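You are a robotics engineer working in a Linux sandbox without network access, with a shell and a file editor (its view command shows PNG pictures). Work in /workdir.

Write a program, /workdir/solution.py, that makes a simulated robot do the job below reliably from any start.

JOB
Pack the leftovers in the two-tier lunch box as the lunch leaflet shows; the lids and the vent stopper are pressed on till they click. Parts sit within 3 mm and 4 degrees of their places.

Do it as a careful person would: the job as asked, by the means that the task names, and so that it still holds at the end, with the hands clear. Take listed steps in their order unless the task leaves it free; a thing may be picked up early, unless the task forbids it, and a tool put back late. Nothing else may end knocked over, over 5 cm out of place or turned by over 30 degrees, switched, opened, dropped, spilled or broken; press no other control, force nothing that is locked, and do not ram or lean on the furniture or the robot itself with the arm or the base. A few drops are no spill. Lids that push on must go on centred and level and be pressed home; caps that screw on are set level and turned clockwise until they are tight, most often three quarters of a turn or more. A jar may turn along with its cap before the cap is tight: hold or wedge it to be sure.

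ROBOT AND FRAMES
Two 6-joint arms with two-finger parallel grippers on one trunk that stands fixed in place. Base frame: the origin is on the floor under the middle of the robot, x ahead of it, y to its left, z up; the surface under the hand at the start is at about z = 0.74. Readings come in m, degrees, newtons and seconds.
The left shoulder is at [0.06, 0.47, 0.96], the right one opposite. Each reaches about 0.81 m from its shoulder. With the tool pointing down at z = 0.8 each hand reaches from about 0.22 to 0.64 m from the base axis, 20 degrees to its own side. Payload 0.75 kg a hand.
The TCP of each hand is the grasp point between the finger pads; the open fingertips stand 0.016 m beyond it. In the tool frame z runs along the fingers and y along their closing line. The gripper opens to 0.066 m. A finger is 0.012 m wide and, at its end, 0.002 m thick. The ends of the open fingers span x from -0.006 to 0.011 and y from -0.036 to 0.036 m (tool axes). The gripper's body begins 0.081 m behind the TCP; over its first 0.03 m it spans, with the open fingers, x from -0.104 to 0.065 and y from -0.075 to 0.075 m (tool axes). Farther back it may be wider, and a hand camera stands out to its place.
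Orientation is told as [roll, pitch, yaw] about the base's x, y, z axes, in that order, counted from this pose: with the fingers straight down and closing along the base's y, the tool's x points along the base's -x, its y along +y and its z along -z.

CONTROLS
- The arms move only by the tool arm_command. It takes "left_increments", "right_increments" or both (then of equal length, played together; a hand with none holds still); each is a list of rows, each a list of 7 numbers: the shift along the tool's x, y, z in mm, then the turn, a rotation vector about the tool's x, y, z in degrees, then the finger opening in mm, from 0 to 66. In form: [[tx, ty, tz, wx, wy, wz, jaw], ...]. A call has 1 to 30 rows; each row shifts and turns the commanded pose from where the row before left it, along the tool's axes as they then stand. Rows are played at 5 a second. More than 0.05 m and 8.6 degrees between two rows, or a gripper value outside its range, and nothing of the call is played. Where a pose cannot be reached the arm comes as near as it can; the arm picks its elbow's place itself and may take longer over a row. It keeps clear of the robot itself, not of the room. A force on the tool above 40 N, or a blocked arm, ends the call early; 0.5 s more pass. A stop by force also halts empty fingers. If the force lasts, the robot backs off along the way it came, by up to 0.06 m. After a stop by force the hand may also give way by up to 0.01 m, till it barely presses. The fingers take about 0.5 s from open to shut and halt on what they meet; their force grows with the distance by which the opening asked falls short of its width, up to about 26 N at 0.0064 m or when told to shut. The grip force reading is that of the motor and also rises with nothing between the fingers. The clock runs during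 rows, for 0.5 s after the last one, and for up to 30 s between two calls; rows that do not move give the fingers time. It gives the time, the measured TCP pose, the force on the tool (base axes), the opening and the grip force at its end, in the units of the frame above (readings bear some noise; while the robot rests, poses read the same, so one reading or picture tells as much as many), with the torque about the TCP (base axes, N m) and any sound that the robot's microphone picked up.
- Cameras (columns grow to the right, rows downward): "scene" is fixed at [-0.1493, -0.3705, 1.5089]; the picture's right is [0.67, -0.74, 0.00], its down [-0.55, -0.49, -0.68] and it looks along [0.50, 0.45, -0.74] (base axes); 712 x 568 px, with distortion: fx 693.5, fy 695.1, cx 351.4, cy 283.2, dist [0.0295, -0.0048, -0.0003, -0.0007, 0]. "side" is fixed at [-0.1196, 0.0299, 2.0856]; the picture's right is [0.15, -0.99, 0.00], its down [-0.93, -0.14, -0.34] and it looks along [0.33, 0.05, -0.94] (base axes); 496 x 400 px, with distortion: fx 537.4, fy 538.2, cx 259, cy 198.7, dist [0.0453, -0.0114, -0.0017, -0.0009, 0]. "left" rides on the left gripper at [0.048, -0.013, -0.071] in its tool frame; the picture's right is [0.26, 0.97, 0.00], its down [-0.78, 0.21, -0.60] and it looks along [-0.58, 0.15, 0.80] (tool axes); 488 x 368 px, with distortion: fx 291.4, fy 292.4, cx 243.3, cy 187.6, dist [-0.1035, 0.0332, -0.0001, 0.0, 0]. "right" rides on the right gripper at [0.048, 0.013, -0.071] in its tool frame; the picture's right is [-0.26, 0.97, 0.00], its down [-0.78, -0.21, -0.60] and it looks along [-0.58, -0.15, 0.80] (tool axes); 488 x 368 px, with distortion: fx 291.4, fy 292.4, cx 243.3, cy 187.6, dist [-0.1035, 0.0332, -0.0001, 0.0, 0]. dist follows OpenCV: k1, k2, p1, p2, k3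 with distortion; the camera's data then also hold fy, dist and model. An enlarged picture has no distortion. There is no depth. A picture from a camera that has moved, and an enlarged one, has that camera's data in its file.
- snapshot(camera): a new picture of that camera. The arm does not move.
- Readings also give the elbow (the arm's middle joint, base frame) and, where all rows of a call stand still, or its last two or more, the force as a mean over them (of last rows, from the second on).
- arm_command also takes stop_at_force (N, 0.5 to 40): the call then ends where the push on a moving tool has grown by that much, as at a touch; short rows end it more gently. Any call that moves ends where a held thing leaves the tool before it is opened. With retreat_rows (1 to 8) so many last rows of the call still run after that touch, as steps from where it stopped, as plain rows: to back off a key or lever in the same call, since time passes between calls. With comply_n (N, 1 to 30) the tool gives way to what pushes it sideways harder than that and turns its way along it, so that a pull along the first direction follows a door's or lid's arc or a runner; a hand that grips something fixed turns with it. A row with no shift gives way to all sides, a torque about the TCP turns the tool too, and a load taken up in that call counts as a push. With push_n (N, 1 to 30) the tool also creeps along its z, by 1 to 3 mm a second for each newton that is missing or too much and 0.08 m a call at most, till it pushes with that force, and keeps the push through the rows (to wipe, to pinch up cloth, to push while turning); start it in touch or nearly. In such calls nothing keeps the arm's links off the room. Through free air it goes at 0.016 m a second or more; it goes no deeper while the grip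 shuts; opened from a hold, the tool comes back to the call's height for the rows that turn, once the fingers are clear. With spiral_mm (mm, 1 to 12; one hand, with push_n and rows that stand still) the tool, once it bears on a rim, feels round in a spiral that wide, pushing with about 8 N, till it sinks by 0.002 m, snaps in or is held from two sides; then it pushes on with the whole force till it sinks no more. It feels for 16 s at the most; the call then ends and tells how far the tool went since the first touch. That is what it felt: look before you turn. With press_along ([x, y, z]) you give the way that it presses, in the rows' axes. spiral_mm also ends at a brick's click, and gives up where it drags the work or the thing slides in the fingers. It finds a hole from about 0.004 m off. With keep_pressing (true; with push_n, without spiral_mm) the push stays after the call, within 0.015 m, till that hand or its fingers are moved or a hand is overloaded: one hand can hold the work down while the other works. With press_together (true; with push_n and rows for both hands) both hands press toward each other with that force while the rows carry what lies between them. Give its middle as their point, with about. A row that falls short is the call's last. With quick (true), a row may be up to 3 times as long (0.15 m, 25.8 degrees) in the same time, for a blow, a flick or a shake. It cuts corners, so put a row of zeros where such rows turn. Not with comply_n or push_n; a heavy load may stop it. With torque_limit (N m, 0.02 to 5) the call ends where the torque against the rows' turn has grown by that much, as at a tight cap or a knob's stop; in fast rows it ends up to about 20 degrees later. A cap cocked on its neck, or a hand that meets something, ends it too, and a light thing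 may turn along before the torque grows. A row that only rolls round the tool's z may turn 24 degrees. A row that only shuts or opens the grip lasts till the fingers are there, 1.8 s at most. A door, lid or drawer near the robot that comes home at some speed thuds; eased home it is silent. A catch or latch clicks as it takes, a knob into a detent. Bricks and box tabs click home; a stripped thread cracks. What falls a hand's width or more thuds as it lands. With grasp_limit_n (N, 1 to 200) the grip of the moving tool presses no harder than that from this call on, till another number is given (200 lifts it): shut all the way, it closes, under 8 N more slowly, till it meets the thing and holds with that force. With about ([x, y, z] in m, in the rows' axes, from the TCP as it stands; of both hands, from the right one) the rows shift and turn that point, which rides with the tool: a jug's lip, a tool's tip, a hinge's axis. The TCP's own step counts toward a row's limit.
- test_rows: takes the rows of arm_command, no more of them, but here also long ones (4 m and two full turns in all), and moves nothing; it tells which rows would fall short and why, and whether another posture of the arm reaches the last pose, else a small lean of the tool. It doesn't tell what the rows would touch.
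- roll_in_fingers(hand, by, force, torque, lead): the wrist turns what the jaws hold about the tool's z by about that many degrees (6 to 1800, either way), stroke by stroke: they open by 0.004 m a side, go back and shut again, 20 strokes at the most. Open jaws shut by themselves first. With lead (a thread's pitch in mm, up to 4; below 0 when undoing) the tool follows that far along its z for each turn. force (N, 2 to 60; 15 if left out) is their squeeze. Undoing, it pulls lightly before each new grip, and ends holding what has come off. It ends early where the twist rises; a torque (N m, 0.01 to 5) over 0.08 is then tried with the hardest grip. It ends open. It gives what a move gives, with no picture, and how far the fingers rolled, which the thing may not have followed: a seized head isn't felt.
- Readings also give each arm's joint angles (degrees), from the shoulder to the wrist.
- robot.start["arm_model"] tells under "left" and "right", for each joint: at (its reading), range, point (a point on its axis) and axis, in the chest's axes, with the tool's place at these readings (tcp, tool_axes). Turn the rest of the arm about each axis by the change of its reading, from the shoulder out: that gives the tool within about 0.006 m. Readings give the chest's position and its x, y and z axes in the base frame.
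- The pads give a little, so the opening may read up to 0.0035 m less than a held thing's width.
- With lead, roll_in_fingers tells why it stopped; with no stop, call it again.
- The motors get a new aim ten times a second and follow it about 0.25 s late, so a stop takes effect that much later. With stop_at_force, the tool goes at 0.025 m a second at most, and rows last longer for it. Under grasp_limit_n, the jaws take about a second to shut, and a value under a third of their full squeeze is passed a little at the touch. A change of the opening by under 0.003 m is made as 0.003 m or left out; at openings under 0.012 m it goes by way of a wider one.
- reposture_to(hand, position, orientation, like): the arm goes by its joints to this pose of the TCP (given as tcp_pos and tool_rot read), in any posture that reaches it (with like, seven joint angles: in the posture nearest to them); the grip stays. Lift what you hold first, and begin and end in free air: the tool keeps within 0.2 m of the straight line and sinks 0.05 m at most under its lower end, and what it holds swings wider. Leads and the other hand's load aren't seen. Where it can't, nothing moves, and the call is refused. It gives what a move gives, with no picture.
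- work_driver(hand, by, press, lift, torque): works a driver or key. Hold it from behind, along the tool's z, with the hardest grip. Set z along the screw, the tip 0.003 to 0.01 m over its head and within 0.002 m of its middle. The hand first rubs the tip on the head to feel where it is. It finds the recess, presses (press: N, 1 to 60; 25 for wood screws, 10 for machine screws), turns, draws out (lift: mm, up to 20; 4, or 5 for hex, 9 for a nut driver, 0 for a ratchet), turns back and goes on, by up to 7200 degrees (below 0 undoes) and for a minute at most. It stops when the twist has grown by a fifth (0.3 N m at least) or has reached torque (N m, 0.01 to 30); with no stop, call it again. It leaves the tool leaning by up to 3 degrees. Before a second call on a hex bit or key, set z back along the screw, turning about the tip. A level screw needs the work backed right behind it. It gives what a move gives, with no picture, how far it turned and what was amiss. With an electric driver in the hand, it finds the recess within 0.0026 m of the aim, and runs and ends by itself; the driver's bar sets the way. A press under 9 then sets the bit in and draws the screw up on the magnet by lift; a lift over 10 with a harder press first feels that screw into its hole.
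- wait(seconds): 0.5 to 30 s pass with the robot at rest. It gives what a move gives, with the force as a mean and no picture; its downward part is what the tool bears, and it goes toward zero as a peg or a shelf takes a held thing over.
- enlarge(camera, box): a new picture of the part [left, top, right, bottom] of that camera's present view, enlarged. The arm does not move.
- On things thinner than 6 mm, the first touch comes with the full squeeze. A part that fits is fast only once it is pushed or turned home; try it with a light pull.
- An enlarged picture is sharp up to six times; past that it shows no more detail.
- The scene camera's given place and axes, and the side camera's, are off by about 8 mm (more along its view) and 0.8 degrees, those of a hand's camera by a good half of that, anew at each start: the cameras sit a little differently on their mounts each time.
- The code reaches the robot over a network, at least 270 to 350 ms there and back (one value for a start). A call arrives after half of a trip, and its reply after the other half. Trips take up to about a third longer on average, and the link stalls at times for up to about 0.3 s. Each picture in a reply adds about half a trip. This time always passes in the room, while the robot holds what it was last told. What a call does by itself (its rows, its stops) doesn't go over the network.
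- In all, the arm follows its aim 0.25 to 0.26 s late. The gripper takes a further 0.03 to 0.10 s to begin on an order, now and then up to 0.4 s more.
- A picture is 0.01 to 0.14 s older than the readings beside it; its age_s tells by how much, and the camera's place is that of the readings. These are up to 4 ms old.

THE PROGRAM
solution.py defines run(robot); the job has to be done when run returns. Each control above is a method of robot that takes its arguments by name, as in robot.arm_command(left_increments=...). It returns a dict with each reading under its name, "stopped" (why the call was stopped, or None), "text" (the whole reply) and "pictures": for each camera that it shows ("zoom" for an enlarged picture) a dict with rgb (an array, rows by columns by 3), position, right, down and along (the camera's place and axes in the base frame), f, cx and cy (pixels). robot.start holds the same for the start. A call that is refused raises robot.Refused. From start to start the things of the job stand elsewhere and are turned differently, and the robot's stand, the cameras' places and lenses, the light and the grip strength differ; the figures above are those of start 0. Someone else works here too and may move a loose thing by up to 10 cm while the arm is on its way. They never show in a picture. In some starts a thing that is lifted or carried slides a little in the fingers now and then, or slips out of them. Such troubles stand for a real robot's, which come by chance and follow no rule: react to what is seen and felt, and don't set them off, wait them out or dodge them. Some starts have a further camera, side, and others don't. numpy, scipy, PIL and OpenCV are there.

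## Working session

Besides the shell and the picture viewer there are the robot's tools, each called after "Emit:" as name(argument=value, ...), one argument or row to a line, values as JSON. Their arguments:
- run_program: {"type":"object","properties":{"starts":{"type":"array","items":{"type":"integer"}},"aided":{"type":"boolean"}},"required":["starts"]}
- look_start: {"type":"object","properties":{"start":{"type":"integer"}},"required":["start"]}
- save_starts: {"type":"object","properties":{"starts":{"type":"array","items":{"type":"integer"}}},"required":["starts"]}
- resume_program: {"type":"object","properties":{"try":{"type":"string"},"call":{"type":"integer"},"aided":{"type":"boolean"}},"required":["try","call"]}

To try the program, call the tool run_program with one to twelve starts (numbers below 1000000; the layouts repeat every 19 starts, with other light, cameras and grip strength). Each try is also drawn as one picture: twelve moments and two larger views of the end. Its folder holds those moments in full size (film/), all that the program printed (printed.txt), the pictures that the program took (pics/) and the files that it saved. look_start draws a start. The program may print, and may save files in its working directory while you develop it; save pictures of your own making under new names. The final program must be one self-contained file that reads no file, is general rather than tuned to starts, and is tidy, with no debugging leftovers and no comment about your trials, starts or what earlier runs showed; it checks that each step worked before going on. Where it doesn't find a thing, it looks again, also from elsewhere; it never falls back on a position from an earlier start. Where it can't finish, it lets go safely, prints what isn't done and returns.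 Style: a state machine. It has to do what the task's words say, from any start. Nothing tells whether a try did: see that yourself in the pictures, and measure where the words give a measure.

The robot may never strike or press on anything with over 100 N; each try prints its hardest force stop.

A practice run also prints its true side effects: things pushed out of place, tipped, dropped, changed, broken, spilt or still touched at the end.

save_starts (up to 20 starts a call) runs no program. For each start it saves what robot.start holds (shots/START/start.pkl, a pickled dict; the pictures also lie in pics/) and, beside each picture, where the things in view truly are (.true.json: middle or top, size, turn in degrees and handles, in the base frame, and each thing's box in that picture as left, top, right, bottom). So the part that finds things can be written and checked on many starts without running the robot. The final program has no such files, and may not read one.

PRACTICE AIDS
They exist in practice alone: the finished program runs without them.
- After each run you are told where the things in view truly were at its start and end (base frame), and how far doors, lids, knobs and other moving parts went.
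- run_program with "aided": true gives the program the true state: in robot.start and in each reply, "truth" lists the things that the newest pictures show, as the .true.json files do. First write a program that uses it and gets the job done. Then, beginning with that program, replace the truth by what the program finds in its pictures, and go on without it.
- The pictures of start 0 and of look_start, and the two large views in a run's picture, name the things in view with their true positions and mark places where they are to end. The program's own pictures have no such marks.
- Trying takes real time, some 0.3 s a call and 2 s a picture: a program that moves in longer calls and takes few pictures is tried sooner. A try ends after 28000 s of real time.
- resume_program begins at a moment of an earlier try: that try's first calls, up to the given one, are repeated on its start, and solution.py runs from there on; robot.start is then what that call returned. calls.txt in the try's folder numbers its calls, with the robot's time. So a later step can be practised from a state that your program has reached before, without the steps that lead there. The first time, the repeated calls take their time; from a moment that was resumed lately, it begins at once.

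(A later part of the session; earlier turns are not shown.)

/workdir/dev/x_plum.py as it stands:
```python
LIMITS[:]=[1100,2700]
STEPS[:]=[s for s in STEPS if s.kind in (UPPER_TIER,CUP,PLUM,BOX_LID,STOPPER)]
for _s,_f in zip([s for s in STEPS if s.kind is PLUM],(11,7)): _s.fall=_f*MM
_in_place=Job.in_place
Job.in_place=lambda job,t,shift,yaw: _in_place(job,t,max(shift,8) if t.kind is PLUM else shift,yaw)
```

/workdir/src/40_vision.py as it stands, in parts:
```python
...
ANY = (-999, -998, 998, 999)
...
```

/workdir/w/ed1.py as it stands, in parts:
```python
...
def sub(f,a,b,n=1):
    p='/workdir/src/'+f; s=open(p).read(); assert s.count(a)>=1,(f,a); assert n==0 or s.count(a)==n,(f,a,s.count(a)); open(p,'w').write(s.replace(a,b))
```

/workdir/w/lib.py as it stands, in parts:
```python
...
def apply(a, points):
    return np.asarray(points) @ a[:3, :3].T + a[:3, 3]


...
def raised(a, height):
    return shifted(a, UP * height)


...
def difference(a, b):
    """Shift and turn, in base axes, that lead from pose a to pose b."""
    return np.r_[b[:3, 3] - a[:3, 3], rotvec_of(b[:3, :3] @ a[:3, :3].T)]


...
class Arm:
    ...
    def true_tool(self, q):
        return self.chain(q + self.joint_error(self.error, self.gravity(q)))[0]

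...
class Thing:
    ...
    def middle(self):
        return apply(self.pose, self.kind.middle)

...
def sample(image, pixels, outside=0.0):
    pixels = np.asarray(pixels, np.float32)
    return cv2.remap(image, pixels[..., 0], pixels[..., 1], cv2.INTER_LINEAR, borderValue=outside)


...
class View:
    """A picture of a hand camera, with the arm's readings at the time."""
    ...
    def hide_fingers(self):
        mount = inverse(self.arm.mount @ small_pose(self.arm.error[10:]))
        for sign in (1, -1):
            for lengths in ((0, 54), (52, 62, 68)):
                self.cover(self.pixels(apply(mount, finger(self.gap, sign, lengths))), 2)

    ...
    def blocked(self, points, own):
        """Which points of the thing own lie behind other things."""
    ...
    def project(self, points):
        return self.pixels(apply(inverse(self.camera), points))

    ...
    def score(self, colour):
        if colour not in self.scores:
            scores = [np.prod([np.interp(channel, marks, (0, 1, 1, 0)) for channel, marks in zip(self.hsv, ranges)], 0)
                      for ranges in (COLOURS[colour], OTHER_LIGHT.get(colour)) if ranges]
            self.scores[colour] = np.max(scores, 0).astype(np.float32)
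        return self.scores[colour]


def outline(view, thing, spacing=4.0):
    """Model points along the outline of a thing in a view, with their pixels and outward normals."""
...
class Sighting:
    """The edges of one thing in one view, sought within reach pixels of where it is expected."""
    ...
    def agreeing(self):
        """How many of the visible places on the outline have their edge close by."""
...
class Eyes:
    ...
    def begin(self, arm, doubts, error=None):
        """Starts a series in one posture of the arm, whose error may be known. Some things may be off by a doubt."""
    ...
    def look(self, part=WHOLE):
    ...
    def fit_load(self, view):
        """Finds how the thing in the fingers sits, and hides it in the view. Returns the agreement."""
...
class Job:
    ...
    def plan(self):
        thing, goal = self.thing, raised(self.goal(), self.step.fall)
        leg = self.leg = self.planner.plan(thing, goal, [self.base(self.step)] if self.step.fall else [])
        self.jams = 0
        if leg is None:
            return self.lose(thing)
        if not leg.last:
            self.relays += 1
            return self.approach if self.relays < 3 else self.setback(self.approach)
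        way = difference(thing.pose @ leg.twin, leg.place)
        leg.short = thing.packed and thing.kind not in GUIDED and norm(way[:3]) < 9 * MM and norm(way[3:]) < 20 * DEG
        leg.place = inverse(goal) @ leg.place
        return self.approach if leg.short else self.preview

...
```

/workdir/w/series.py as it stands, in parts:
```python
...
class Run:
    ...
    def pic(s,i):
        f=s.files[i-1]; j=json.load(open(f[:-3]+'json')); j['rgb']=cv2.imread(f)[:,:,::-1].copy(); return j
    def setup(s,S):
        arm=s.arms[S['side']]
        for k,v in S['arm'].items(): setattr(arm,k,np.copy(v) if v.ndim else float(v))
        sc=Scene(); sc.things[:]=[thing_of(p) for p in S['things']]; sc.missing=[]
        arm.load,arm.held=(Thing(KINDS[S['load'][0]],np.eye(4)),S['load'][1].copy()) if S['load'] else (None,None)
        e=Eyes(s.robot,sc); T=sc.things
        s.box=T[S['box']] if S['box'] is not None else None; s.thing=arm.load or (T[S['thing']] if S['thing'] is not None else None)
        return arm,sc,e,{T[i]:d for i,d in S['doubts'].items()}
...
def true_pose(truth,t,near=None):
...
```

```bash
cd /workdir && cat src/40_vision.py
```

```text
# ---------------------------------------------------------------- seeing

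# For each colour, the ranges of hue (degrees), saturation and brightness: score 0, 1, 1, 0 at the four marks.
ANY = (-999, -998, 998, 999)
COLOURS = {
    "teal": ((140, 160, 200, 215), (0.12, 0.35, 2, 3), (0.03, 0.08, 2, 3)),
    "cream": ((34, 39, 90, 120), (0.03, 0.08, 0.28, 0.42), (0.25, 0.4, 2, 3)),
    "orange": ((5, 14, 28, 35), (0.48, 0.62, 2, 3), (0.1, 0.2, 2, 3)),
    "roast": ((5, 18, 39, 44), (0.3, 0.66, 2, 3), (0.05, 0.12, 2, 3)),
    "green": ((45, 58, 120, 150), (0.05, 0.2, 2, 3), (0.02, 0.06, 0.55, 0.8)),
    "rice": ((28, 36, 65, 90), (0.035, 0.1, 0.28, 0.42), (0.12, 0.25, 2, 3)),
    "sauce": ((38, 43, 65, 80), (0.2, 0.42, 2, 3), (0.25, 0.45, 2, 3)),
    "yellow": ((36, 43, 62, 75), (0.45, 0.62, 2, 3), (0.18, 0.32, 2, 3)),
    "pink": ((-55, -40, -8, 2), (0.25, 0.45, 2, 3), (0.15, 0.3, 2, 3)),
    "purple": ((-70, -45, 0, 14), (0.12, 0.28, 2, 3), (0.02, 0.06, 0.5, 0.7)),
    "plain": (ANY, (-2, -1, 0.15, 0.36), (0.12, 0.25, 2, 3)),
    "black": (ANY, ANY, (-2, -1, 0.15, 0.45)),
    "amber": ((5, 14, 42, 55), (0.15, 0.6, 2, 3), (0.1, 0.2, 2, 3)),
    "brown": ((-20, 0, 80, 150), ANY, (0.02, 0.05, 2, 3)),
    "pale": ((20, 35, 120, 165), (-2, -1, 0.4, 0.6), (0.05, 0.12, 2, 3)),
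    "maroon": ((-55, -40, 2, 18), (0.15, 0.35, 2, 3), (0.02, 0.06, 2, 3)),
}
# With only the box behind it, a thing is still told by a wider range when it glares or lies in deep shade. The cream
# tier is then followed by the bright line of its rim.
IN_THE_BOX = {"orange": "amber", "roast": "brown", "rice": "pale", "pink": "maroon", "cream": "rim"}
GAMMA = 2.2
# Further ranges for colours that glare or lie in the hand's shade.
OTHER_LIGHT = {
    "sauce": ((28, 33, 60, 70), (0.45, 0.55, 2, 3), (0.08, 0.15, 0.55, 0.65)),
    "cream": (ANY, (-2, -1, 0.1, 0.2), (0.86, 0.94, 2, 3)),
    "orange": ((5, 14, 50, 58), (0.5, 0.65, 2, 3), (0.93, 0.97, 2, 3)),
    "amber": ((5, 14, 65, 75), (0.16, 0.3, 2, 3), (0.93, 0.97, 2, 3)),
}


def sample(image, pixels, outside=0.0):
    pixels = np.asarray(pixels, np.float32)
    return cv2.remap(image, pixels[..., 0], pixels[..., 1], cv2.INTER_LINEAR, borderValue=outside)


def white_balance(pictures):
    """Gains that make the commonest near-grey of the pictures neutral."""
    pixels = np.vstack([picture["rgb"][::2, ::2].reshape(-1, 3) for picture in pictures]).astype(float)
    pixels = np.log(pixels[(pixels.max(1) < 245) & (pixels.min(1) > 60)])
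    edges = np.arange(-0.18, 0.181, 0.006)
    counts = np.histogram2d(pixels[:, 0] - pixels[:, 1], pixels[:, 2] - pixels[:, 1], (edges, edges))[0]
    red, blue = np.unravel_index(ndimage.gaussian_filter(counts, 2).argmax(), counts.shape)
    return np.exp(-np.array([edges[red] + 0.003, 0.0, edges[blue] + 0.003])).astype(np.float32)


class View:
    """A picture of a hand camera, with the arm's readings at the time."""

    def __init__(self, arm, picture, things=()):
        self.arm, self.gap, self.things = arm, arm.gap, things
        self.rgb = cv2.GaussianBlur(picture["rgb"].astype(np.float32) / 255, (0, 0), 0.7)
        self.light = cv2.GaussianBlur((picture["rgb"].astype(np.float32) / 255) ** GAMMA, (0, 0), 0.7)
        self.focus, self.middle = picture["f"], np.array([picture["cx"], picture["cy"]])
        self.q = arm.solve(camera_pose(picture) @ inverse(arm.mount), arm.q)
        self.load = arm.gravity(self.q)
        self.jitter = np.zeros(6)
        self.scores, self.known = {}, (None, None)
        self.hidden = np.zeros(self.rgb.shape[:2], np.float32)

    def hide_fingers(self):
        mount = inverse(self.arm.mount @ small_pose(self.arm.error[10:]))
        for sign in (1, -1):
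            for lengths in ((0, 54), (52, 62, 68)):
                self.cover(self.pixels(apply(mount, finger(self.gap, sign, lengths))), 2)

    def cover(self, pixels, margin):
        hull = cv2.convexHull(np.clip(pixels, -9000, 9000).round().astype(np.int32))
        cv2.fillConvexPoly(self.hidden, hull, 1.0)
        cv2.polylines(self.hidden, [hull], True, 1.0, 2 * margin)

    def blocked(self, points, own):
        """Which points of the thing own lie behind other things."""
        behind = np.zeros(len(points), bool)
        for thing in self.things:
            if thing is own:
                continue
            ends = apply(inverse(thing.pose), np.vstack([points, self.camera[:3, 3]]))
            low, high, heights = ends.min(0), ends.max(0), ends @ DIRECTIONS.T
            rise = heights[-1] - heights[:-1] + 1e-12
            for least, most, offsets in thing.kind.solids:
                if np.all(least < high) and np.all(most > low):
                    crossing = (offsets - heights[:-1]) / rise
                    enters, leaves = np.where(rise < 0, crossing, -9).max(1), np.where(rise > 0, crossing, 1).min(1)
                    behind |= (enters > 0.02) & (enters < leaves)
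        return behind

    @property
    def camera(self):
        key = self.arm.error.tobytes() + self.jitter.tobytes()
        if key != self.known[0]:
            self.known = key, displaced(self.arm.true_camera(self.q, self.load, self.arm.error), self.jitter)
        return self.known[1]

    def pixels(self, local):
        return self.middle + self.focus * local[..., :2] / np.maximum(local[..., 2:], 1e-3)

    def project(self, points):
        return self.pixels(apply(inverse(self.camera), points))

    def gradient(self, points, normals):
        """By how many pixels a point moves along a normal in the picture, per metre along each base axis."""
        local = apply(inverse(self.camera), points)
        slant = (local[:, :2] * normals).sum(1) / local[:, 2]
        return (np.c_[normals, -slant] * (self.focus / local[:, 2:])) @ self.camera[:3, :3].T

    @cached_property
    def hsv(self):
        # A channel that is nearly clipped says little about the cast, and bright colours come out paler.
        gains = 1 + (self.arm.balance - 1) * np.clip((1 - self.rgb) / 0.15, 0, 1)
        hue, saturation, value = cv2.split(cv2.cvtColor(self.rgb * gains, cv2.COLOR_RGB2HSV))
        return (hue + 90) % 360 - 90, saturation / (1.55 - 0.8 * value), value

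    def score(self, colour):
        if colour not in self.scores:
            scores = [np.prod([np.interp(channel, marks, (0, 1, 1, 0)) for channel, marks in zip(self.hsv, ranges)], 0)
                      for ranges in (COLOURS[colour], OTHER_LIGHT.get(colour)) if ranges]
            self.scores[colour] = np.max(scores, 0).astype(np.float32)
        return self.scores[colour]


def outline(view, thing, spacing=4.0):
    """Model points along the outline of a thing in a view, with their pixels and outward normals."""
    kind, where = thing.kind, thing.pose
    hulls, found = [], [np.empty((0, 8))]
    for points in [RIM] if thing.colour == "rim" else kind.parts:
        local = apply(inverse(view.camera) @ where, points)
        if local[:, 2].min() < 0.015:
            continue
        pixels = view.pixels(local)
        hull = cv2.convexHull(pixels.astype(np.float32), returnPoints=False).ravel()
        following = np.roll(hull, -1)
        sides = pixels[following] - pixels[hull]
        lengths = np.linalg.norm(sides, axis=1) + 1e-9
        normals = sides[:, ::-1] * (1, -1) / lengths[:, None]
        ends = np.cumsum(lengths)
        count = int(np.clip(ends[-1] / spacing, 24, 300))
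        marks = (np.arange(count) + 0.5) * ends[-1] / count
        side = np.searchsorted(ends, marks)
        share = (1 - (ends[side] - marks) / lengths[side])[:, None]
        model = points[hull[side]] * (1 - share) + points[following[side]] * share
        found.append(np.c_[model, view.project(apply(where, model)), normals[side], np.full(count, len(hulls))])
        hulls.append((normals, (normals * pixels[hull]).sum(1)))
    found = np.vstack(found)
    for index, (normals, offsets) in enumerate(hulls):
        found = found[(found[:, 7] == index) | ((found[:, 3:5] @ normals.T - offsets).max(1) > 1.5)]
    found = found[found[:, 2] > kind.crest]
    if kind.glossy:
        slant = ((view.middle - found[:, 3:5]) * found[:, 5:7]).sum(1) / view.focus
        facing = np.c_[found[:, 5:7], slant] @ view.camera[2, :3]
        found = found[(facing > -0.02) | (facing < -0.35)]
    return found[:, :3], found[:, 3:5], found[:, 5:7]


PLAIN_SHARE, BAND_CONTRAST = 0.25, 0.03


def steepness(light, edges, colour):
    """How fast lines of colour samples change across their edges; mere shading of the inner colour counts little."""
    change = np.gradient(light, axis=1)
    if colour == "cream":  # the lit rim is brighter than both the wall and what lies beyond
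        return np.maximum(-change[..., 2], 0)
    rows = np.arange(len(light))[:, None]
    inner, outer = (light[rows, np.clip(edges[:, None] + span, 0, light.shape[1] - 1)].mean(1)
                    for span in (np.arange(-6, -1), np.arange(3, 8)))
    other = outer - inner * ((outer * inner).sum(1) / ((inner ** 2).sum(1) + 1e-9))[:, None]
    other /= np.linalg.norm(other, axis=1)[:, None] + 1e-9
    return np.maximum((change * other[:, None]).sum(2), 0) + PLAIN_SHARE * np.linalg.norm(change, axis=2)


def find_edges(view, colour, lines, steps, hidden, reach):
    """Along each line of pixels: how clearly a colour ends, and at which of the steps."""
    width = int(max(4, reach))
    sums = np.cumsum(sample(view.score(colour), lines), 1)
    drop = (2 * sums[:, width:-width] - sums[:, :-2 * width] - sums[:, 2 * width:]) / width
    drop[hidden[:, width:-width]] = 0
    best = width + (drop * np.exp(-0.5 * (steps[width:-width] / reach) ** 2)).argmax(1)
    # The colours tell which edge it is; the steepest change of the picture tells just where it lies.
    slope = steepness(sample(view.light, lines), best, colour)
    return drop[np.arange(len(lines)), best - width], peaks(slope, steps, steps[best] + 0.25)


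def find_bands(view, pixels, normals, steps, hidden, reach, breadth):
    """Likewise for a band of some breadth that is brighter than both its sides."""
    def rise(side):
        ends = [steps + side * np.maximum(breadth[:, None] / 2, 1.0) + ahead for ahead in (-0.75, 0.75)]
        before, after = (sample(view.rgb, pixels[:, None] + end[..., None] * normals[:, None]) for end in ends)
        return np.maximum(side * (before - after) / (before + after + 0.1), 0)

    band = np.sqrt((rise(-1) * rise(1)).max(2)) / BAND_CONTRAST
    band[hidden] = 0
    best = (np.sqrt(band) * np.exp(-0.5 * (steps / reach) ** 2)).argmax(1)
    return band[np.arange(len(band)), best], peaks(band, steps, steps[best])


def peaks(curves, steps, guesses):
    weights = curves.astype(float) ** 4 * np.exp(-0.5 * (steps - guesses[:, None]) ** 2) + 1e-30
    return (weights * steps).sum(1) / weights.sum(1)


class Sighting:
    """The edges of one thing in one view, sought within reach pixels of where it is expected."""

    def __init__(self, view, thing, reach):
        self.view, self.thing, self.swell = view, thing, 0.0
        points, pixels, normals = outline(view, thing)
        span = 2 * reach + max(4, reach)
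        steps = np.arange(-span, span + 1) / 2
        lines = pixels[:, None] + steps[:, None] * normals[:, None]
        self.seen, self.visible = 0.0, 0
        self.points, self.normals, self.offsets = points[:0], normals[:0], np.empty(0)
        hidden = ndimage.maximum_filter1d(sample(view.hidden, lines, 1.0) > 0.1, 7, 1) if len(points) else np.True_
        if hidden.all():
            return
        world = apply(thing.pose, points)
        if thing.colour == "rim":
            breadth = WALL * MM * np.linalg.norm(view.gradient(world, normals)[:, :2], axis=1)
            strength, shift = find_bands(view, pixels, normals, steps, hidden, reach, breadth)
        else:
            strength, shift = find_edges(view, thing.colour, lines, steps, hidden, reach)
        visible = ~hidden[:, span] & ~view.blocked(world, thing)
        good = visible & (strength > 0.25)
        self.seen, self.visible = visible.mean(), visible.sum()
        self.points, self.normals = points[good], normals[good]
        self.offsets = (pixels[good] * normals[good]).sum(1) + shift[good]

    def misses(self):
        """Distance of each edge from the outline in pixels, the edge's place, and its pixels per metre there."""
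        world = apply(self.thing.pose, self.points)
        miss = (self.view.project(world) * self.normals).sum(1) - self.offsets + self.swell
        return miss, world, self.view.gradient(world, self.normals)

    def noise(self, gradient, blur=1.0):
        return np.hypot(0.5 * blur, self.thing.kind.roughness * np.linalg.norm(gradient, axis=1).mean())

    def agreeing(self):
        """How many of the visible places on the outline have their edge close by."""
        if not len(self.points):
            return 0
        miss, _, gradient = self.misses()
        noise, miss = self.noise(gradient), miss - self.swell
        return int((np.abs(miss - np.clip(np.median(miss), -1.5 * noise, 1.5 * noise)) < 2.5 * noise).sum())


def displaced(a, twist):
    """Pose a, shifted and turned about its own origin along the base axes."""
    return pose(a[:3, 3] + twist[:3], turn(twist[3:]) @ a[:3, :3])


class Belief:
    """By how much some things that move as one may be off their poses, along and about the axes of a frame."""

    def __init__(self, things, spread, frame=None):
        self.expected = {thing: thing.pose for thing in things}
        self.spread, self.offset = spread, np.zeros(6)
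        self.frame = pose(things[0].middle) if frame is None else frame

    def move(self, step):
        self.offset = self.offset + step
        for thing, expected in self.expected.items():
            thing.pose = self.frame @ small_pose(self.offset) @ inverse(self.frame) @ expected


JITTER = np.r_[[0.3 * MM] * 3, [0.06 * DEG] * 3]


def adjust(sightings, beliefs, arms=(), blur=1.0, rounds=3):
    """Moves the things that have a belief, and the calibration of the arms, till the outlines lie on the edges."""
    sightings = [s for s in sightings if len(s.points) > 3]
    views = [view for view in dict.fromkeys(s.view for s in sightings) if view.arm in arms]
    views = views if len(views) > 1 else []
    owners = {thing: belief for belief in beliefs for thing in belief.expected}
    columns, size = {}, 0
    for group, width in ((beliefs, 6), (arms, 16), (views, 6), (sightings, 1)):
        for member in group:
            columns[member] = np.arange(size, size + width)
            size += width
    for _ in range(rounds):
        spread, offset = np.ones(size), np.zeros(size)
        for belief in beliefs:
            spread[columns[belief]], offset[columns[belief]] = belief.spread, belief.offset
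        for arm in arms:
            spread[columns[arm]], offset[columns[arm]] = arm.spread, arm.error - arm.expected
        for view in views:
            spread[columns[view]], offset[columns[view]] = JITTER, view.jitter
        levers = {view: view.arm.camera_levers(view.q, view.load) for view in {s.view for s in sightings}}
        normal, pull = np.zeros((size, size)), np.zeros(size)
        for s in sightings:
            miss, world, gradient = s.misses()
            noise = s.noise(gradient, blur)
            spread[columns[s]], offset[columns[s]] = noise, s.swell
            parts = {s: np.ones((len(miss), 1))}
            if s.thing in owners:
                belief = owners[s.thing]
                pivot, axes = apply(belief.frame, belief.offset[:3]), belief.frame[:3, :3]
                parts[belief] = np.c_[gradient @ axes, np.cross(world - pivot, gradient) @ axes]
            moved = -np.c_[gradient, np.cross(world - s.view.camera[:3, 3], gradient)]
            if s.view in views:
                parts[s.view] = moved
            if s.view.arm in arms:
                parts[s.view.arm] = moved @ levers[s.view]
            jacobian, index = np.hstack(list(parts.values())), np.concatenate([columns[member] for member in parts])
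            # Neighbouring edges err alike, so a long outline counts for less than its length.
            weight = min(1.0, 3 / np.sqrt(len(miss))) / (noise ** 2 + 0.5 * miss ** 2)
            normal[np.ix_(index, index)] += jacobian.T @ (jacobian * weight[:, None])
            pull[index] += jacobian.T @ (weight * miss)
        spread = np.maximum(spread, 1e-9)
        step = -spread * np.linalg.solve(normal * np.outer(spread, spread) + np.eye(size),
                                         pull * spread + offset / spread)
        for belief in beliefs:
            belief.move(step[columns[belief]])
        for arm in arms:
            arm.error = arm.error + step[columns[arm]]
        for view in views:
            view.jitter += step[columns[view]]
        for s in sightings:
            s.swell += step[columns[s]][0]


def leeway(shift, height=0.0, yaw=0.0, tilt=0.0):
    """Spread of a pose from mm and degrees."""
    return np.r_[shift * MM, shift * MM, height * MM, tilt * DEG, tilt * DEG, yaw * DEG]


def agreement(sightings):
    """Share of the visible outline that lies on edges, and how many whole outlines are visible."""
    return (sum(s.agreeing() for s in sightings) / max(1, sum(s.visible for s in sightings)),
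            sum(s.seen for s in sightings))


def fit(thing, views, spread, reaches=(12, 6, 3, 3), frame=None):
    """Draws a thing onto its edges and returns the agreement."""
    beliefs = [Belief([thing], spread, frame)]
    for reach in reaches:
        sightings = [Sighting(view, thing, reach) for view in views]
        adjust(sightings, beliefs, blur=max(1.0, reach / 3), rounds=2)
    return agreement(sightings)


def patches(views, kind, rest, middle, radius, covers=(), cover_score=0.0):
    """Places near middle where the views show a patch of a kind's colour and shape, the clearest first.

    Where the things in covers stand, the colour is taken to match by cover_score.
    """
    points = apply(rest, kind.points)
    size = np.ptp(points[:, :2], axis=0)
    cell = float(np.clip(np.sqrt(size.prod()) / 16, 2 * MM, 10 * MM))
    half = int(norm(size) / 2 / cell) + 5
    ticks = np.arange(-int(radius / cell) - half, int(radius / cell) + half + 1) * cell
    wide = np.linalg.norm(points[:, :2], axis=1)
    level = points[wide > 0.97 * wide.max(), 2]
    grid = np.stack(np.meshgrid(middle[0] + ticks, middle[1] + ticks, middle[2] + (level.mean() + level.max()) / 2),
                    -1)[:, :, 0]
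    colour, weight = np.zeros((2, *grid.shape[:2]), np.float32)
    for view in views:
        ray = view.camera[:3, 3] - grid
        steep = np.clip(3 * (ray[..., 2] / np.linalg.norm(ray, axis=2) - 0.45), 0, 1).astype(np.float32)
        pixels = view.project(grid)
        clear = steep * (1 - sample(view.hidden, pixels, 1.0))
        colour += clear * sample(view.score(kind.colour), pixels)
        weight += clear
    known = (weight > 0.05).astype(np.float32)
    colour = known * colour / np.maximum(weight, 0.05)
    for thing in covers:
        corners = (thing.points[:, :2] - grid[0, 0, :2]) / cell
        cv2.fillConvexPoly(colour, cv2.convexHull(corners.round().astype(np.int32)), cover_score)
    yaws = np.arange(0, kind.period, max(4 * DEG, 3 * cell / size.max())) if kind.period else np.zeros(1)
    responses = []
    for yaw in yaws:
        inner = np.zeros((2 * half + 1,) * 2, np.uint8)
        corners = (points @ turn(UP * yaw).T)[:, :2] / cell + half
        cv2.fillConvexPoly(inner, cv2.convexHull(corners.round().astype(np.int32)), 1)
        ring = cv2.dilate(inner, cv2.getStructuringElement(cv2.MORPH_ELLIPSE, (9, 9))) - inner
        means = []
        for mask in (inner, ring):
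            kernel = (mask / mask.sum()).astype(np.float32)
            share = cv2.filter2D(known, -1, kernel)
            means.append((cv2.filter2D(colour, -1, kernel) / np.maximum(share, 0.01), share))
        responses.append((means[0][0] - means[1][0]) * np.clip(2 * np.minimum(means[0][1], means[1][1]) - 0.2, 0, 1))
    response = np.max(responses, 0)
    peak = (response == ndimage.maximum_filter(response, int(max(size.min(), 25 * MM) / cell) | 1)) & (response > 0.15)
    peak &= np.linalg.norm(grid[..., :2] - middle[:2], axis=2) <= radius
    order = sorted(zip(*np.nonzero(peak)), key=lambda at: -response[at])
    return [flat_pose(*grid[at][:2], middle[2], yaws[np.argmax([r[at] for r in responses])]) @ rest for at in order]
```

```bash
cd /workdir && cat > w/t51.py <<'E'
"""in-hand crops of a kind: raw, colour score, with outline at grasp-time estimate (green) and fit (red)"""
from series import *
name=sys.argv[1]; tiles=[]
for run in sys.argv[2:]:
    r=Run(run)
    S=[S for S in r.series if S['load'] and S['load'][0]==name and S['state']=='carry'][:1]
    for s in S:
        arm,sc,e,d=r.setup(s); e.begin(arm,d,s['error']); held0=arm.held.copy()
        for l in s['looks']:
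            arm.q,arm.gap=l['q'],l['gap']; pic=r.pic(l['pic'])
            v=View(arm,pic,[]); v.hide_fingers(); t=arm.load; t.pose=arm.true_tool(v.q)@held0
            c=v.project(t.middle[None])[0]; k=v.focus/291; h=int(75*k); x0,y0=int(c[0]-h),int(c[1]-h)
            im=(pic['rgb'][:,:,::-1]/255.)**.6*255; im=im.astype(np.uint8).copy()
            for p in outline(v,t,6)[1]: cv2.circle(im,tuple(int(round(x)) for x in p),1,(0,255,0),-1)
            s_=Sighting(v,t,10)
            for P,n,o in zip(v.project(apply(t.pose,s_.points)),s_.normals,s_.offsets):
                q=P+n*(o-P@n); cv2.circle(im,tuple(int(round(x)) for x in q),1,(0,0,255),-1)
            sc_=cv2.cvtColor((v.score(t.colour)*255).astype(np.uint8),cv2.COLOR_GRAY2BGR)
            cut=lambda a: cv2.resize(cv2.getRectSubPix(a,(2*h,2*h),tuple(c)),(240,240),interpolation=cv2.INTER_AREA)
            tiles.append(np.hstack([cut(im),cut(sc_)]))
while len(tiles)%4: tiles.append(tiles[0]*0)
cv2.imwrite('w/o.png',np.vstack([np.hstack(tiles[i:i+4]) for i in range(0,len(tiles),4)]))
E
python3 w/t51.py plum runs/022_start{1,6,10,15,12,18,8,14}
```

```text
(no output)
```

View /workdir/w/o.png

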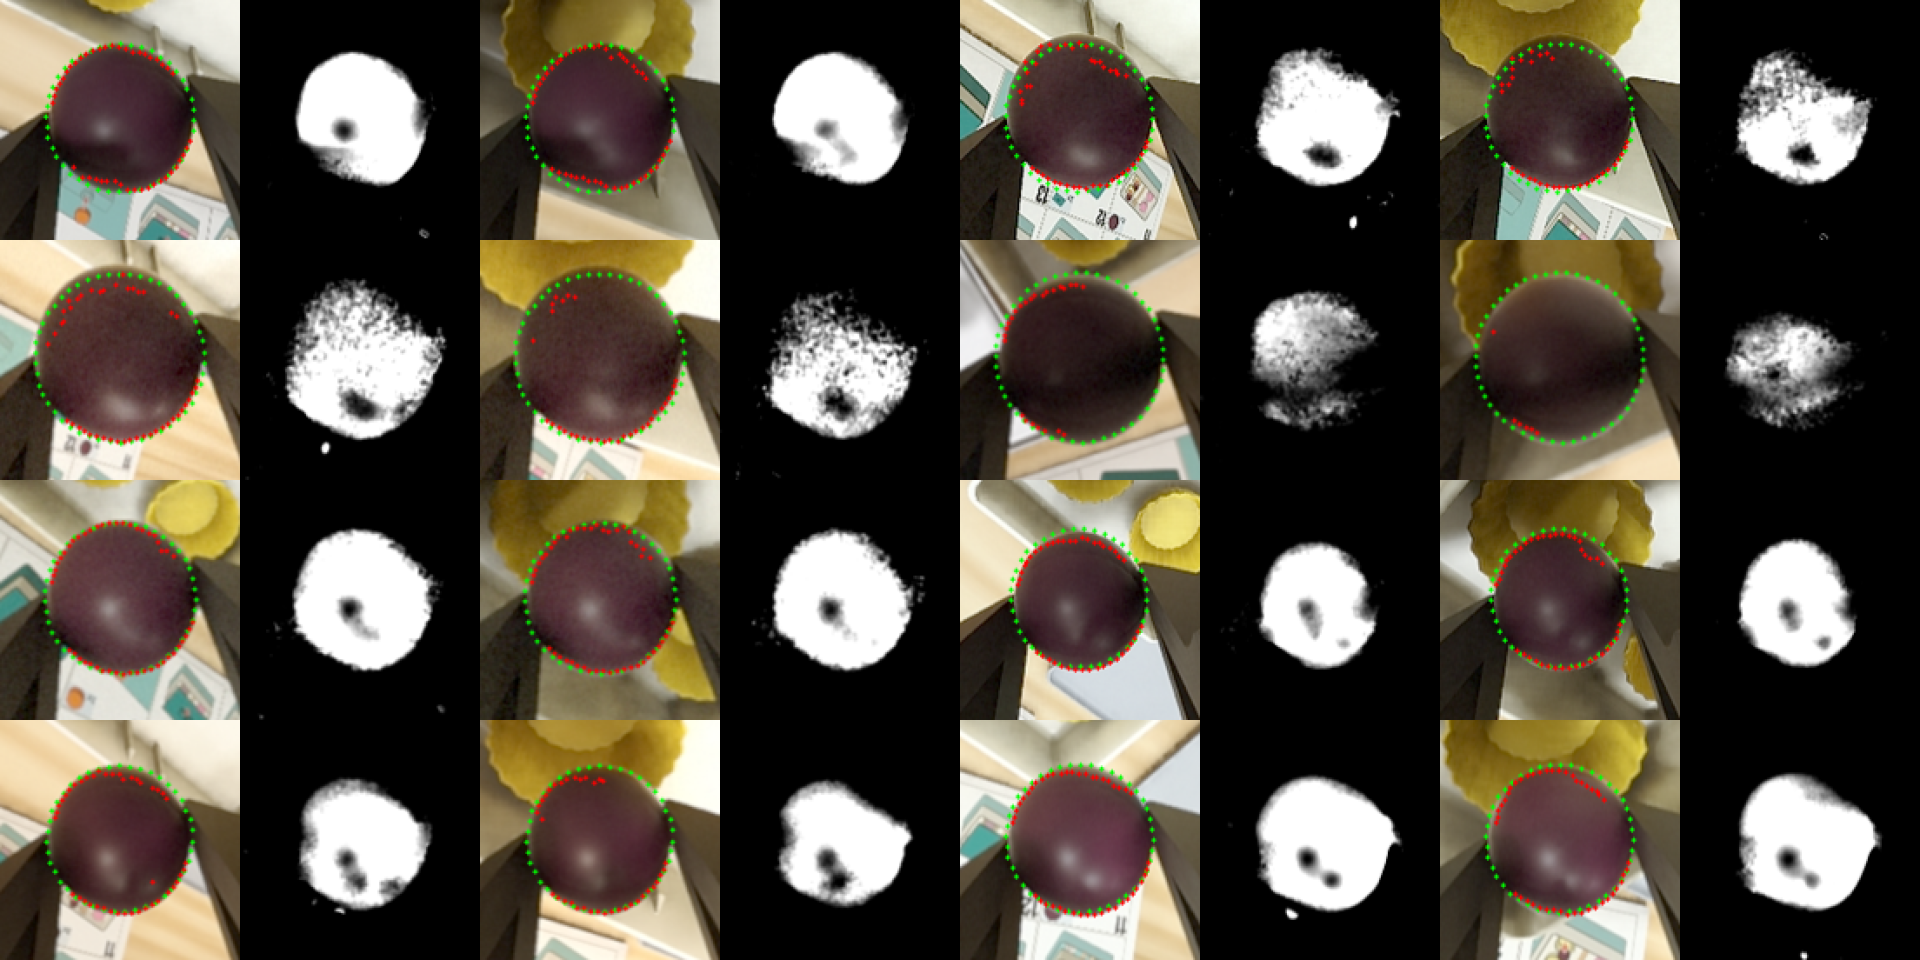

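```bash
cd /workdir && cat > w/t52.py <<'E'
"""HSV just inside / outside the plum's outline: in hand, on tray, in the cup"""
from series import *
D={}
for run in sys.argv[1:]:
    r=Run(run)
    for s in r.series:
        inhand=s['load'] and s['load'][0]=='plum' and s['state']=='carry'
        other=s['thing'] is not None and s['things'][s['thing']][0]=='plum' and s['state'] in('approach','check')
        if not(inhand or other): continue
        arm,sc,e,d=r.setup(s); held0=arm.held.copy() if inhand else None
        if not inhand and s['state']=='check': r.thing.pose=raised(r.thing.pose,.004)
        e.begin(arm,d,s['error'])
        for l in s['looks']:
            arm.q,arm.gap=l['q'],l['gap']; pic=r.pic(l['pic']); t=r.thing
            if inhand: v=View(arm,pic,[]); v.hide_fingers(); t.pose=arm.true_tool(v.q)@held0
            else:
                e.picture=lambda a,part=None: pic; e.look(); v=e.views[-1]
                tp=true_pose(l['truth'],t)
                if tp is None or Sighting(v,t,3).agreeing()<8: continue
            P,px,n=outline(v,t,2); c=px.mean(0); hsv=np.dstack(v.hsv).astype(np.float32)
            for key,f in(('in',.88),('out',1.17)):
                p=(c+(px-c)*f)[None]; ok=sample(v.hidden,p,1.)[0]<.1
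                if not inhand and key=='in': ok&=~v.blocked(apply(t.pose,P),t) 
                if ok.any(): D.setdefault((s['state'],key),[]).append(cv2.remap(hsv,p[...,0].astype(np.float32),p[...,1].astype(np.float32),cv2.INTER_NEAREST)[0][ok])
ims=[]
for st in('carry','approach','check'):
    row=[]
    for ax,(lo,hi) in((2,(0,1)),(1,(0,1))):
        im=np.full((330,620,3),255,np.uint8)
        for key,col in(('out',(0,160,0)),('in',(0,0,255))):
            for p in np.vstack(D[st,key]): cv2.circle(im,(int((p[0]+90)*620/220),int(329-p[ax]*329)),0,col,-1)
        for h in range(-80,130,20): cv2.putText(im,str(h),(int((h+90)*620/220),325),0,.35,(0,0,0))
        for y in(.1,.2,.3,.4,.5,.7): cv2.putText(im,'-%.1f'%y,(0,int(332-y*329)),0,.35,(0,0,0))
        cv2.putText(im,st+(' V' if ax==2 else ' S'),(50,15),0,.5,(0,0,0)); row.append(im)
    ims.append(np.hstack(row))
cv2.imwrite('w/o.png',np.vstack(ims)); pickle.dump(D,open('w/plumhsv.pkl','wb'))
E
python3 w/t52.py runs/022_start*
```

```text
(no output)
```

View /workdir/w/o.png

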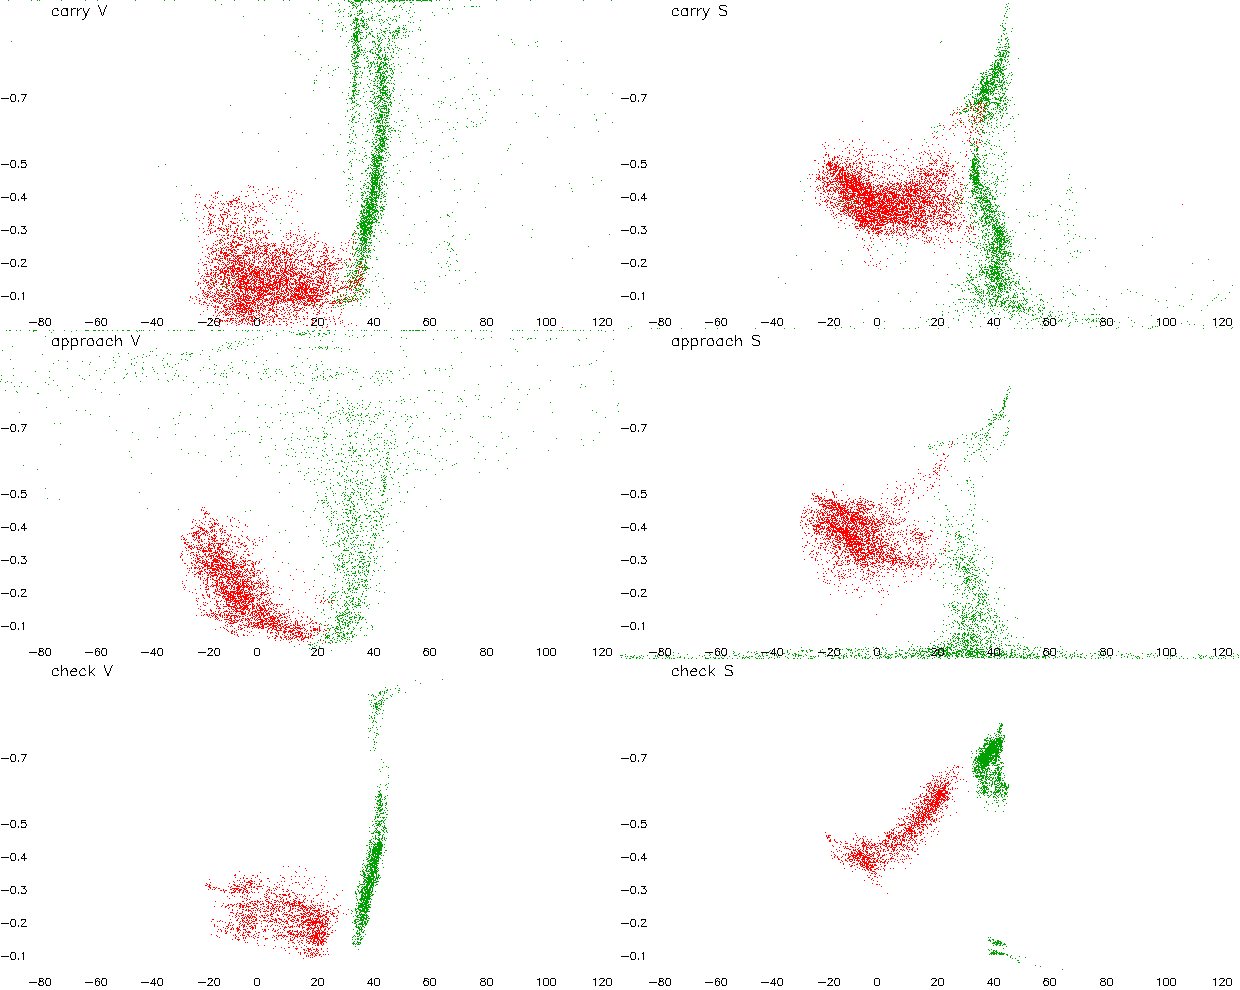

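```bash
cd /workdir && cat w/ed1.py | head -20; cat > w/ed2.py <<'E'
from ed1 import sub
sub('40_vision.py','''    "cream": (ANY, (-2, -1, 0.1, 0.2)''','''    "purple": ((-70, -45, 25, 35), (0.22, 0.3, 0.62, 0.72), (0.02, 0.05, 0.3, 0.42)),
    "cream": (ANY, (-2, -1, 0.1, 0.2)''')
E
(cd w && python3 ed2.py) && ./build.sh dev/j.py dev/x_plum.py dev/a1.py && cat > w/t53.py <<'E'
"""in-hand fits relative to the grasp-time estimate"""
from series import *
name=sys.argv[1]; out=[]
for run in sys.argv[2:]:
    r=Run(run)
    for s in [S for S in r.series if S['load'] and S['load'][0]==name and S['state']=='carry']:
        arm,sc,e,d=r.setup(s); e.begin(arm,d,s['error']); held0=arm.held.copy(); row=''
        for l in s['looks']:
            arm.q,arm.gap=l['q'],l['gap']; v=View(arm,r.pic(l['pic']),sc.things); v.hide_fingers(); q=e.fit_load(v)
            dd=difference(held0,arm.held)[:3]*1e3; row+=' q%.2f %s'%(q[0],np.round(dd,1))
        out.append(dd); print(run[9:],s['n'],row)
print('mean',np.mean(out,0),'sd',np.std(out,0))
E
python3 w/t53.py plum runs/022_start*; python3 w/t51.py plum runs/022_start{1,6,10,15,12,18,8,14}
```

```text
import re
def sub(f,a,b,n=1):
    p='/workdir/src/'+f; s=open(p).read(); assert s.count(a)>=1,(f,a); assert n==0 or s.count(a)==n,(f,a,s.count(a)); open(p,'w').write(s.replace(a,b))
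start1 160  q1.00 [-0.5  0.2  0.7] q0.91 [-0.6  0.3  1.2]
start1 216  q1.00 [-0.5  0.2  0.4] q0.93 [-0.6  0.2  1.1]
start10 240  q0.96 [ 0.9 -0.  -0.1] q0.93 [ 0.9  0.1 -0.2]
start10 280  q0.94 [ 0.1 -0.2 -0.5] q1.00 [-0.2 -0.3 -0.2]
start12 164  q1.00 [-0.1  0.4  0.1] q0.94 [-0.1  0.6  0.3]
start12 199  q1.00 [ 0.2  0.6 -0.2] q0.92 [ 0.2  0.7 -0.3]
start14 153  q0.98 [-0.4  0.1 -0.2] q0.93 [-0.6  0.1  0. ]
start15 162  q1.00 [-1.  -0.1  0.6] q0.98 [-1.3 -0.2  1.8]
start15 194  q1.00 [-0.7  0.1  0.4] q0.98 [-0.7 -0.   0.8]
start15 318  q0.96 [ 0.3  0.3 -0.8] q1.00 [ 0.3  0.2 -0.7]
start17 291  q0.93 [-0.1 -0.3 -1.3] q0.93 [-0.3 -0.3 -1. ]
start17 301  q0.96 [ 0.6 -0.2 -0.6] q0.91 [ 0.5 -0.2 -0.7]
start17 368  q0.93 [-0.2 -0.4 -1.5] q1.00 [-0.6 -0.5 -1. ]
start17 379  q0.93 [ 0.1  0.  -0.1] q0.98 [-0.1 -0.  -0.1]
start17 428  q0.73 [ 1.   1.7 -7.7] q0.79 [ 0.6  2.1 -7.3]
start18 150  q1.00 [-0.7 -0.  -0.2] q0.93 [-0.8 -0.   0.3]
start18 211  q0.98 [-0.3  0.  -0.3] q0.85 [-0.4  0.   0.1]
start3 263  q0.90 [-0.2 -0.2 -0.5] q1.00 [-0.3 -0.2 -0.3]
start3 293  q0.98 [ 0.5 -0.3 -0. ] q0.94 [ 0.6 -0.2 -0.1]
start3 325  q0.91 [-0.2 -0.1 -0.7] q1.00 [-0.1 -0.2 -0.9]
start3 357  q0.92 [-0.6 -0.3 -1.9] q0.78 [-0.5 -0.3 -2. ]
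start6 246  q1.00 [0.9 0.3 0.7] q0.98 [1.1 0.4 0.3]
start6 284  q1.00 [-0.7  0.1  0.1] q1.00 [-1.   0.   0.5]
start8 209  q0.98 [ 0.  -0.2 -0.8] q0.91 [-0.1 -0.2 -0.6]
start8 240  q0.91 [0.1 0.  0. ] q1.00 [-0.2  0.1  0.1]
mean [-0.18  0.1  -0.36] sd [0.58 0.5  1.62]
```

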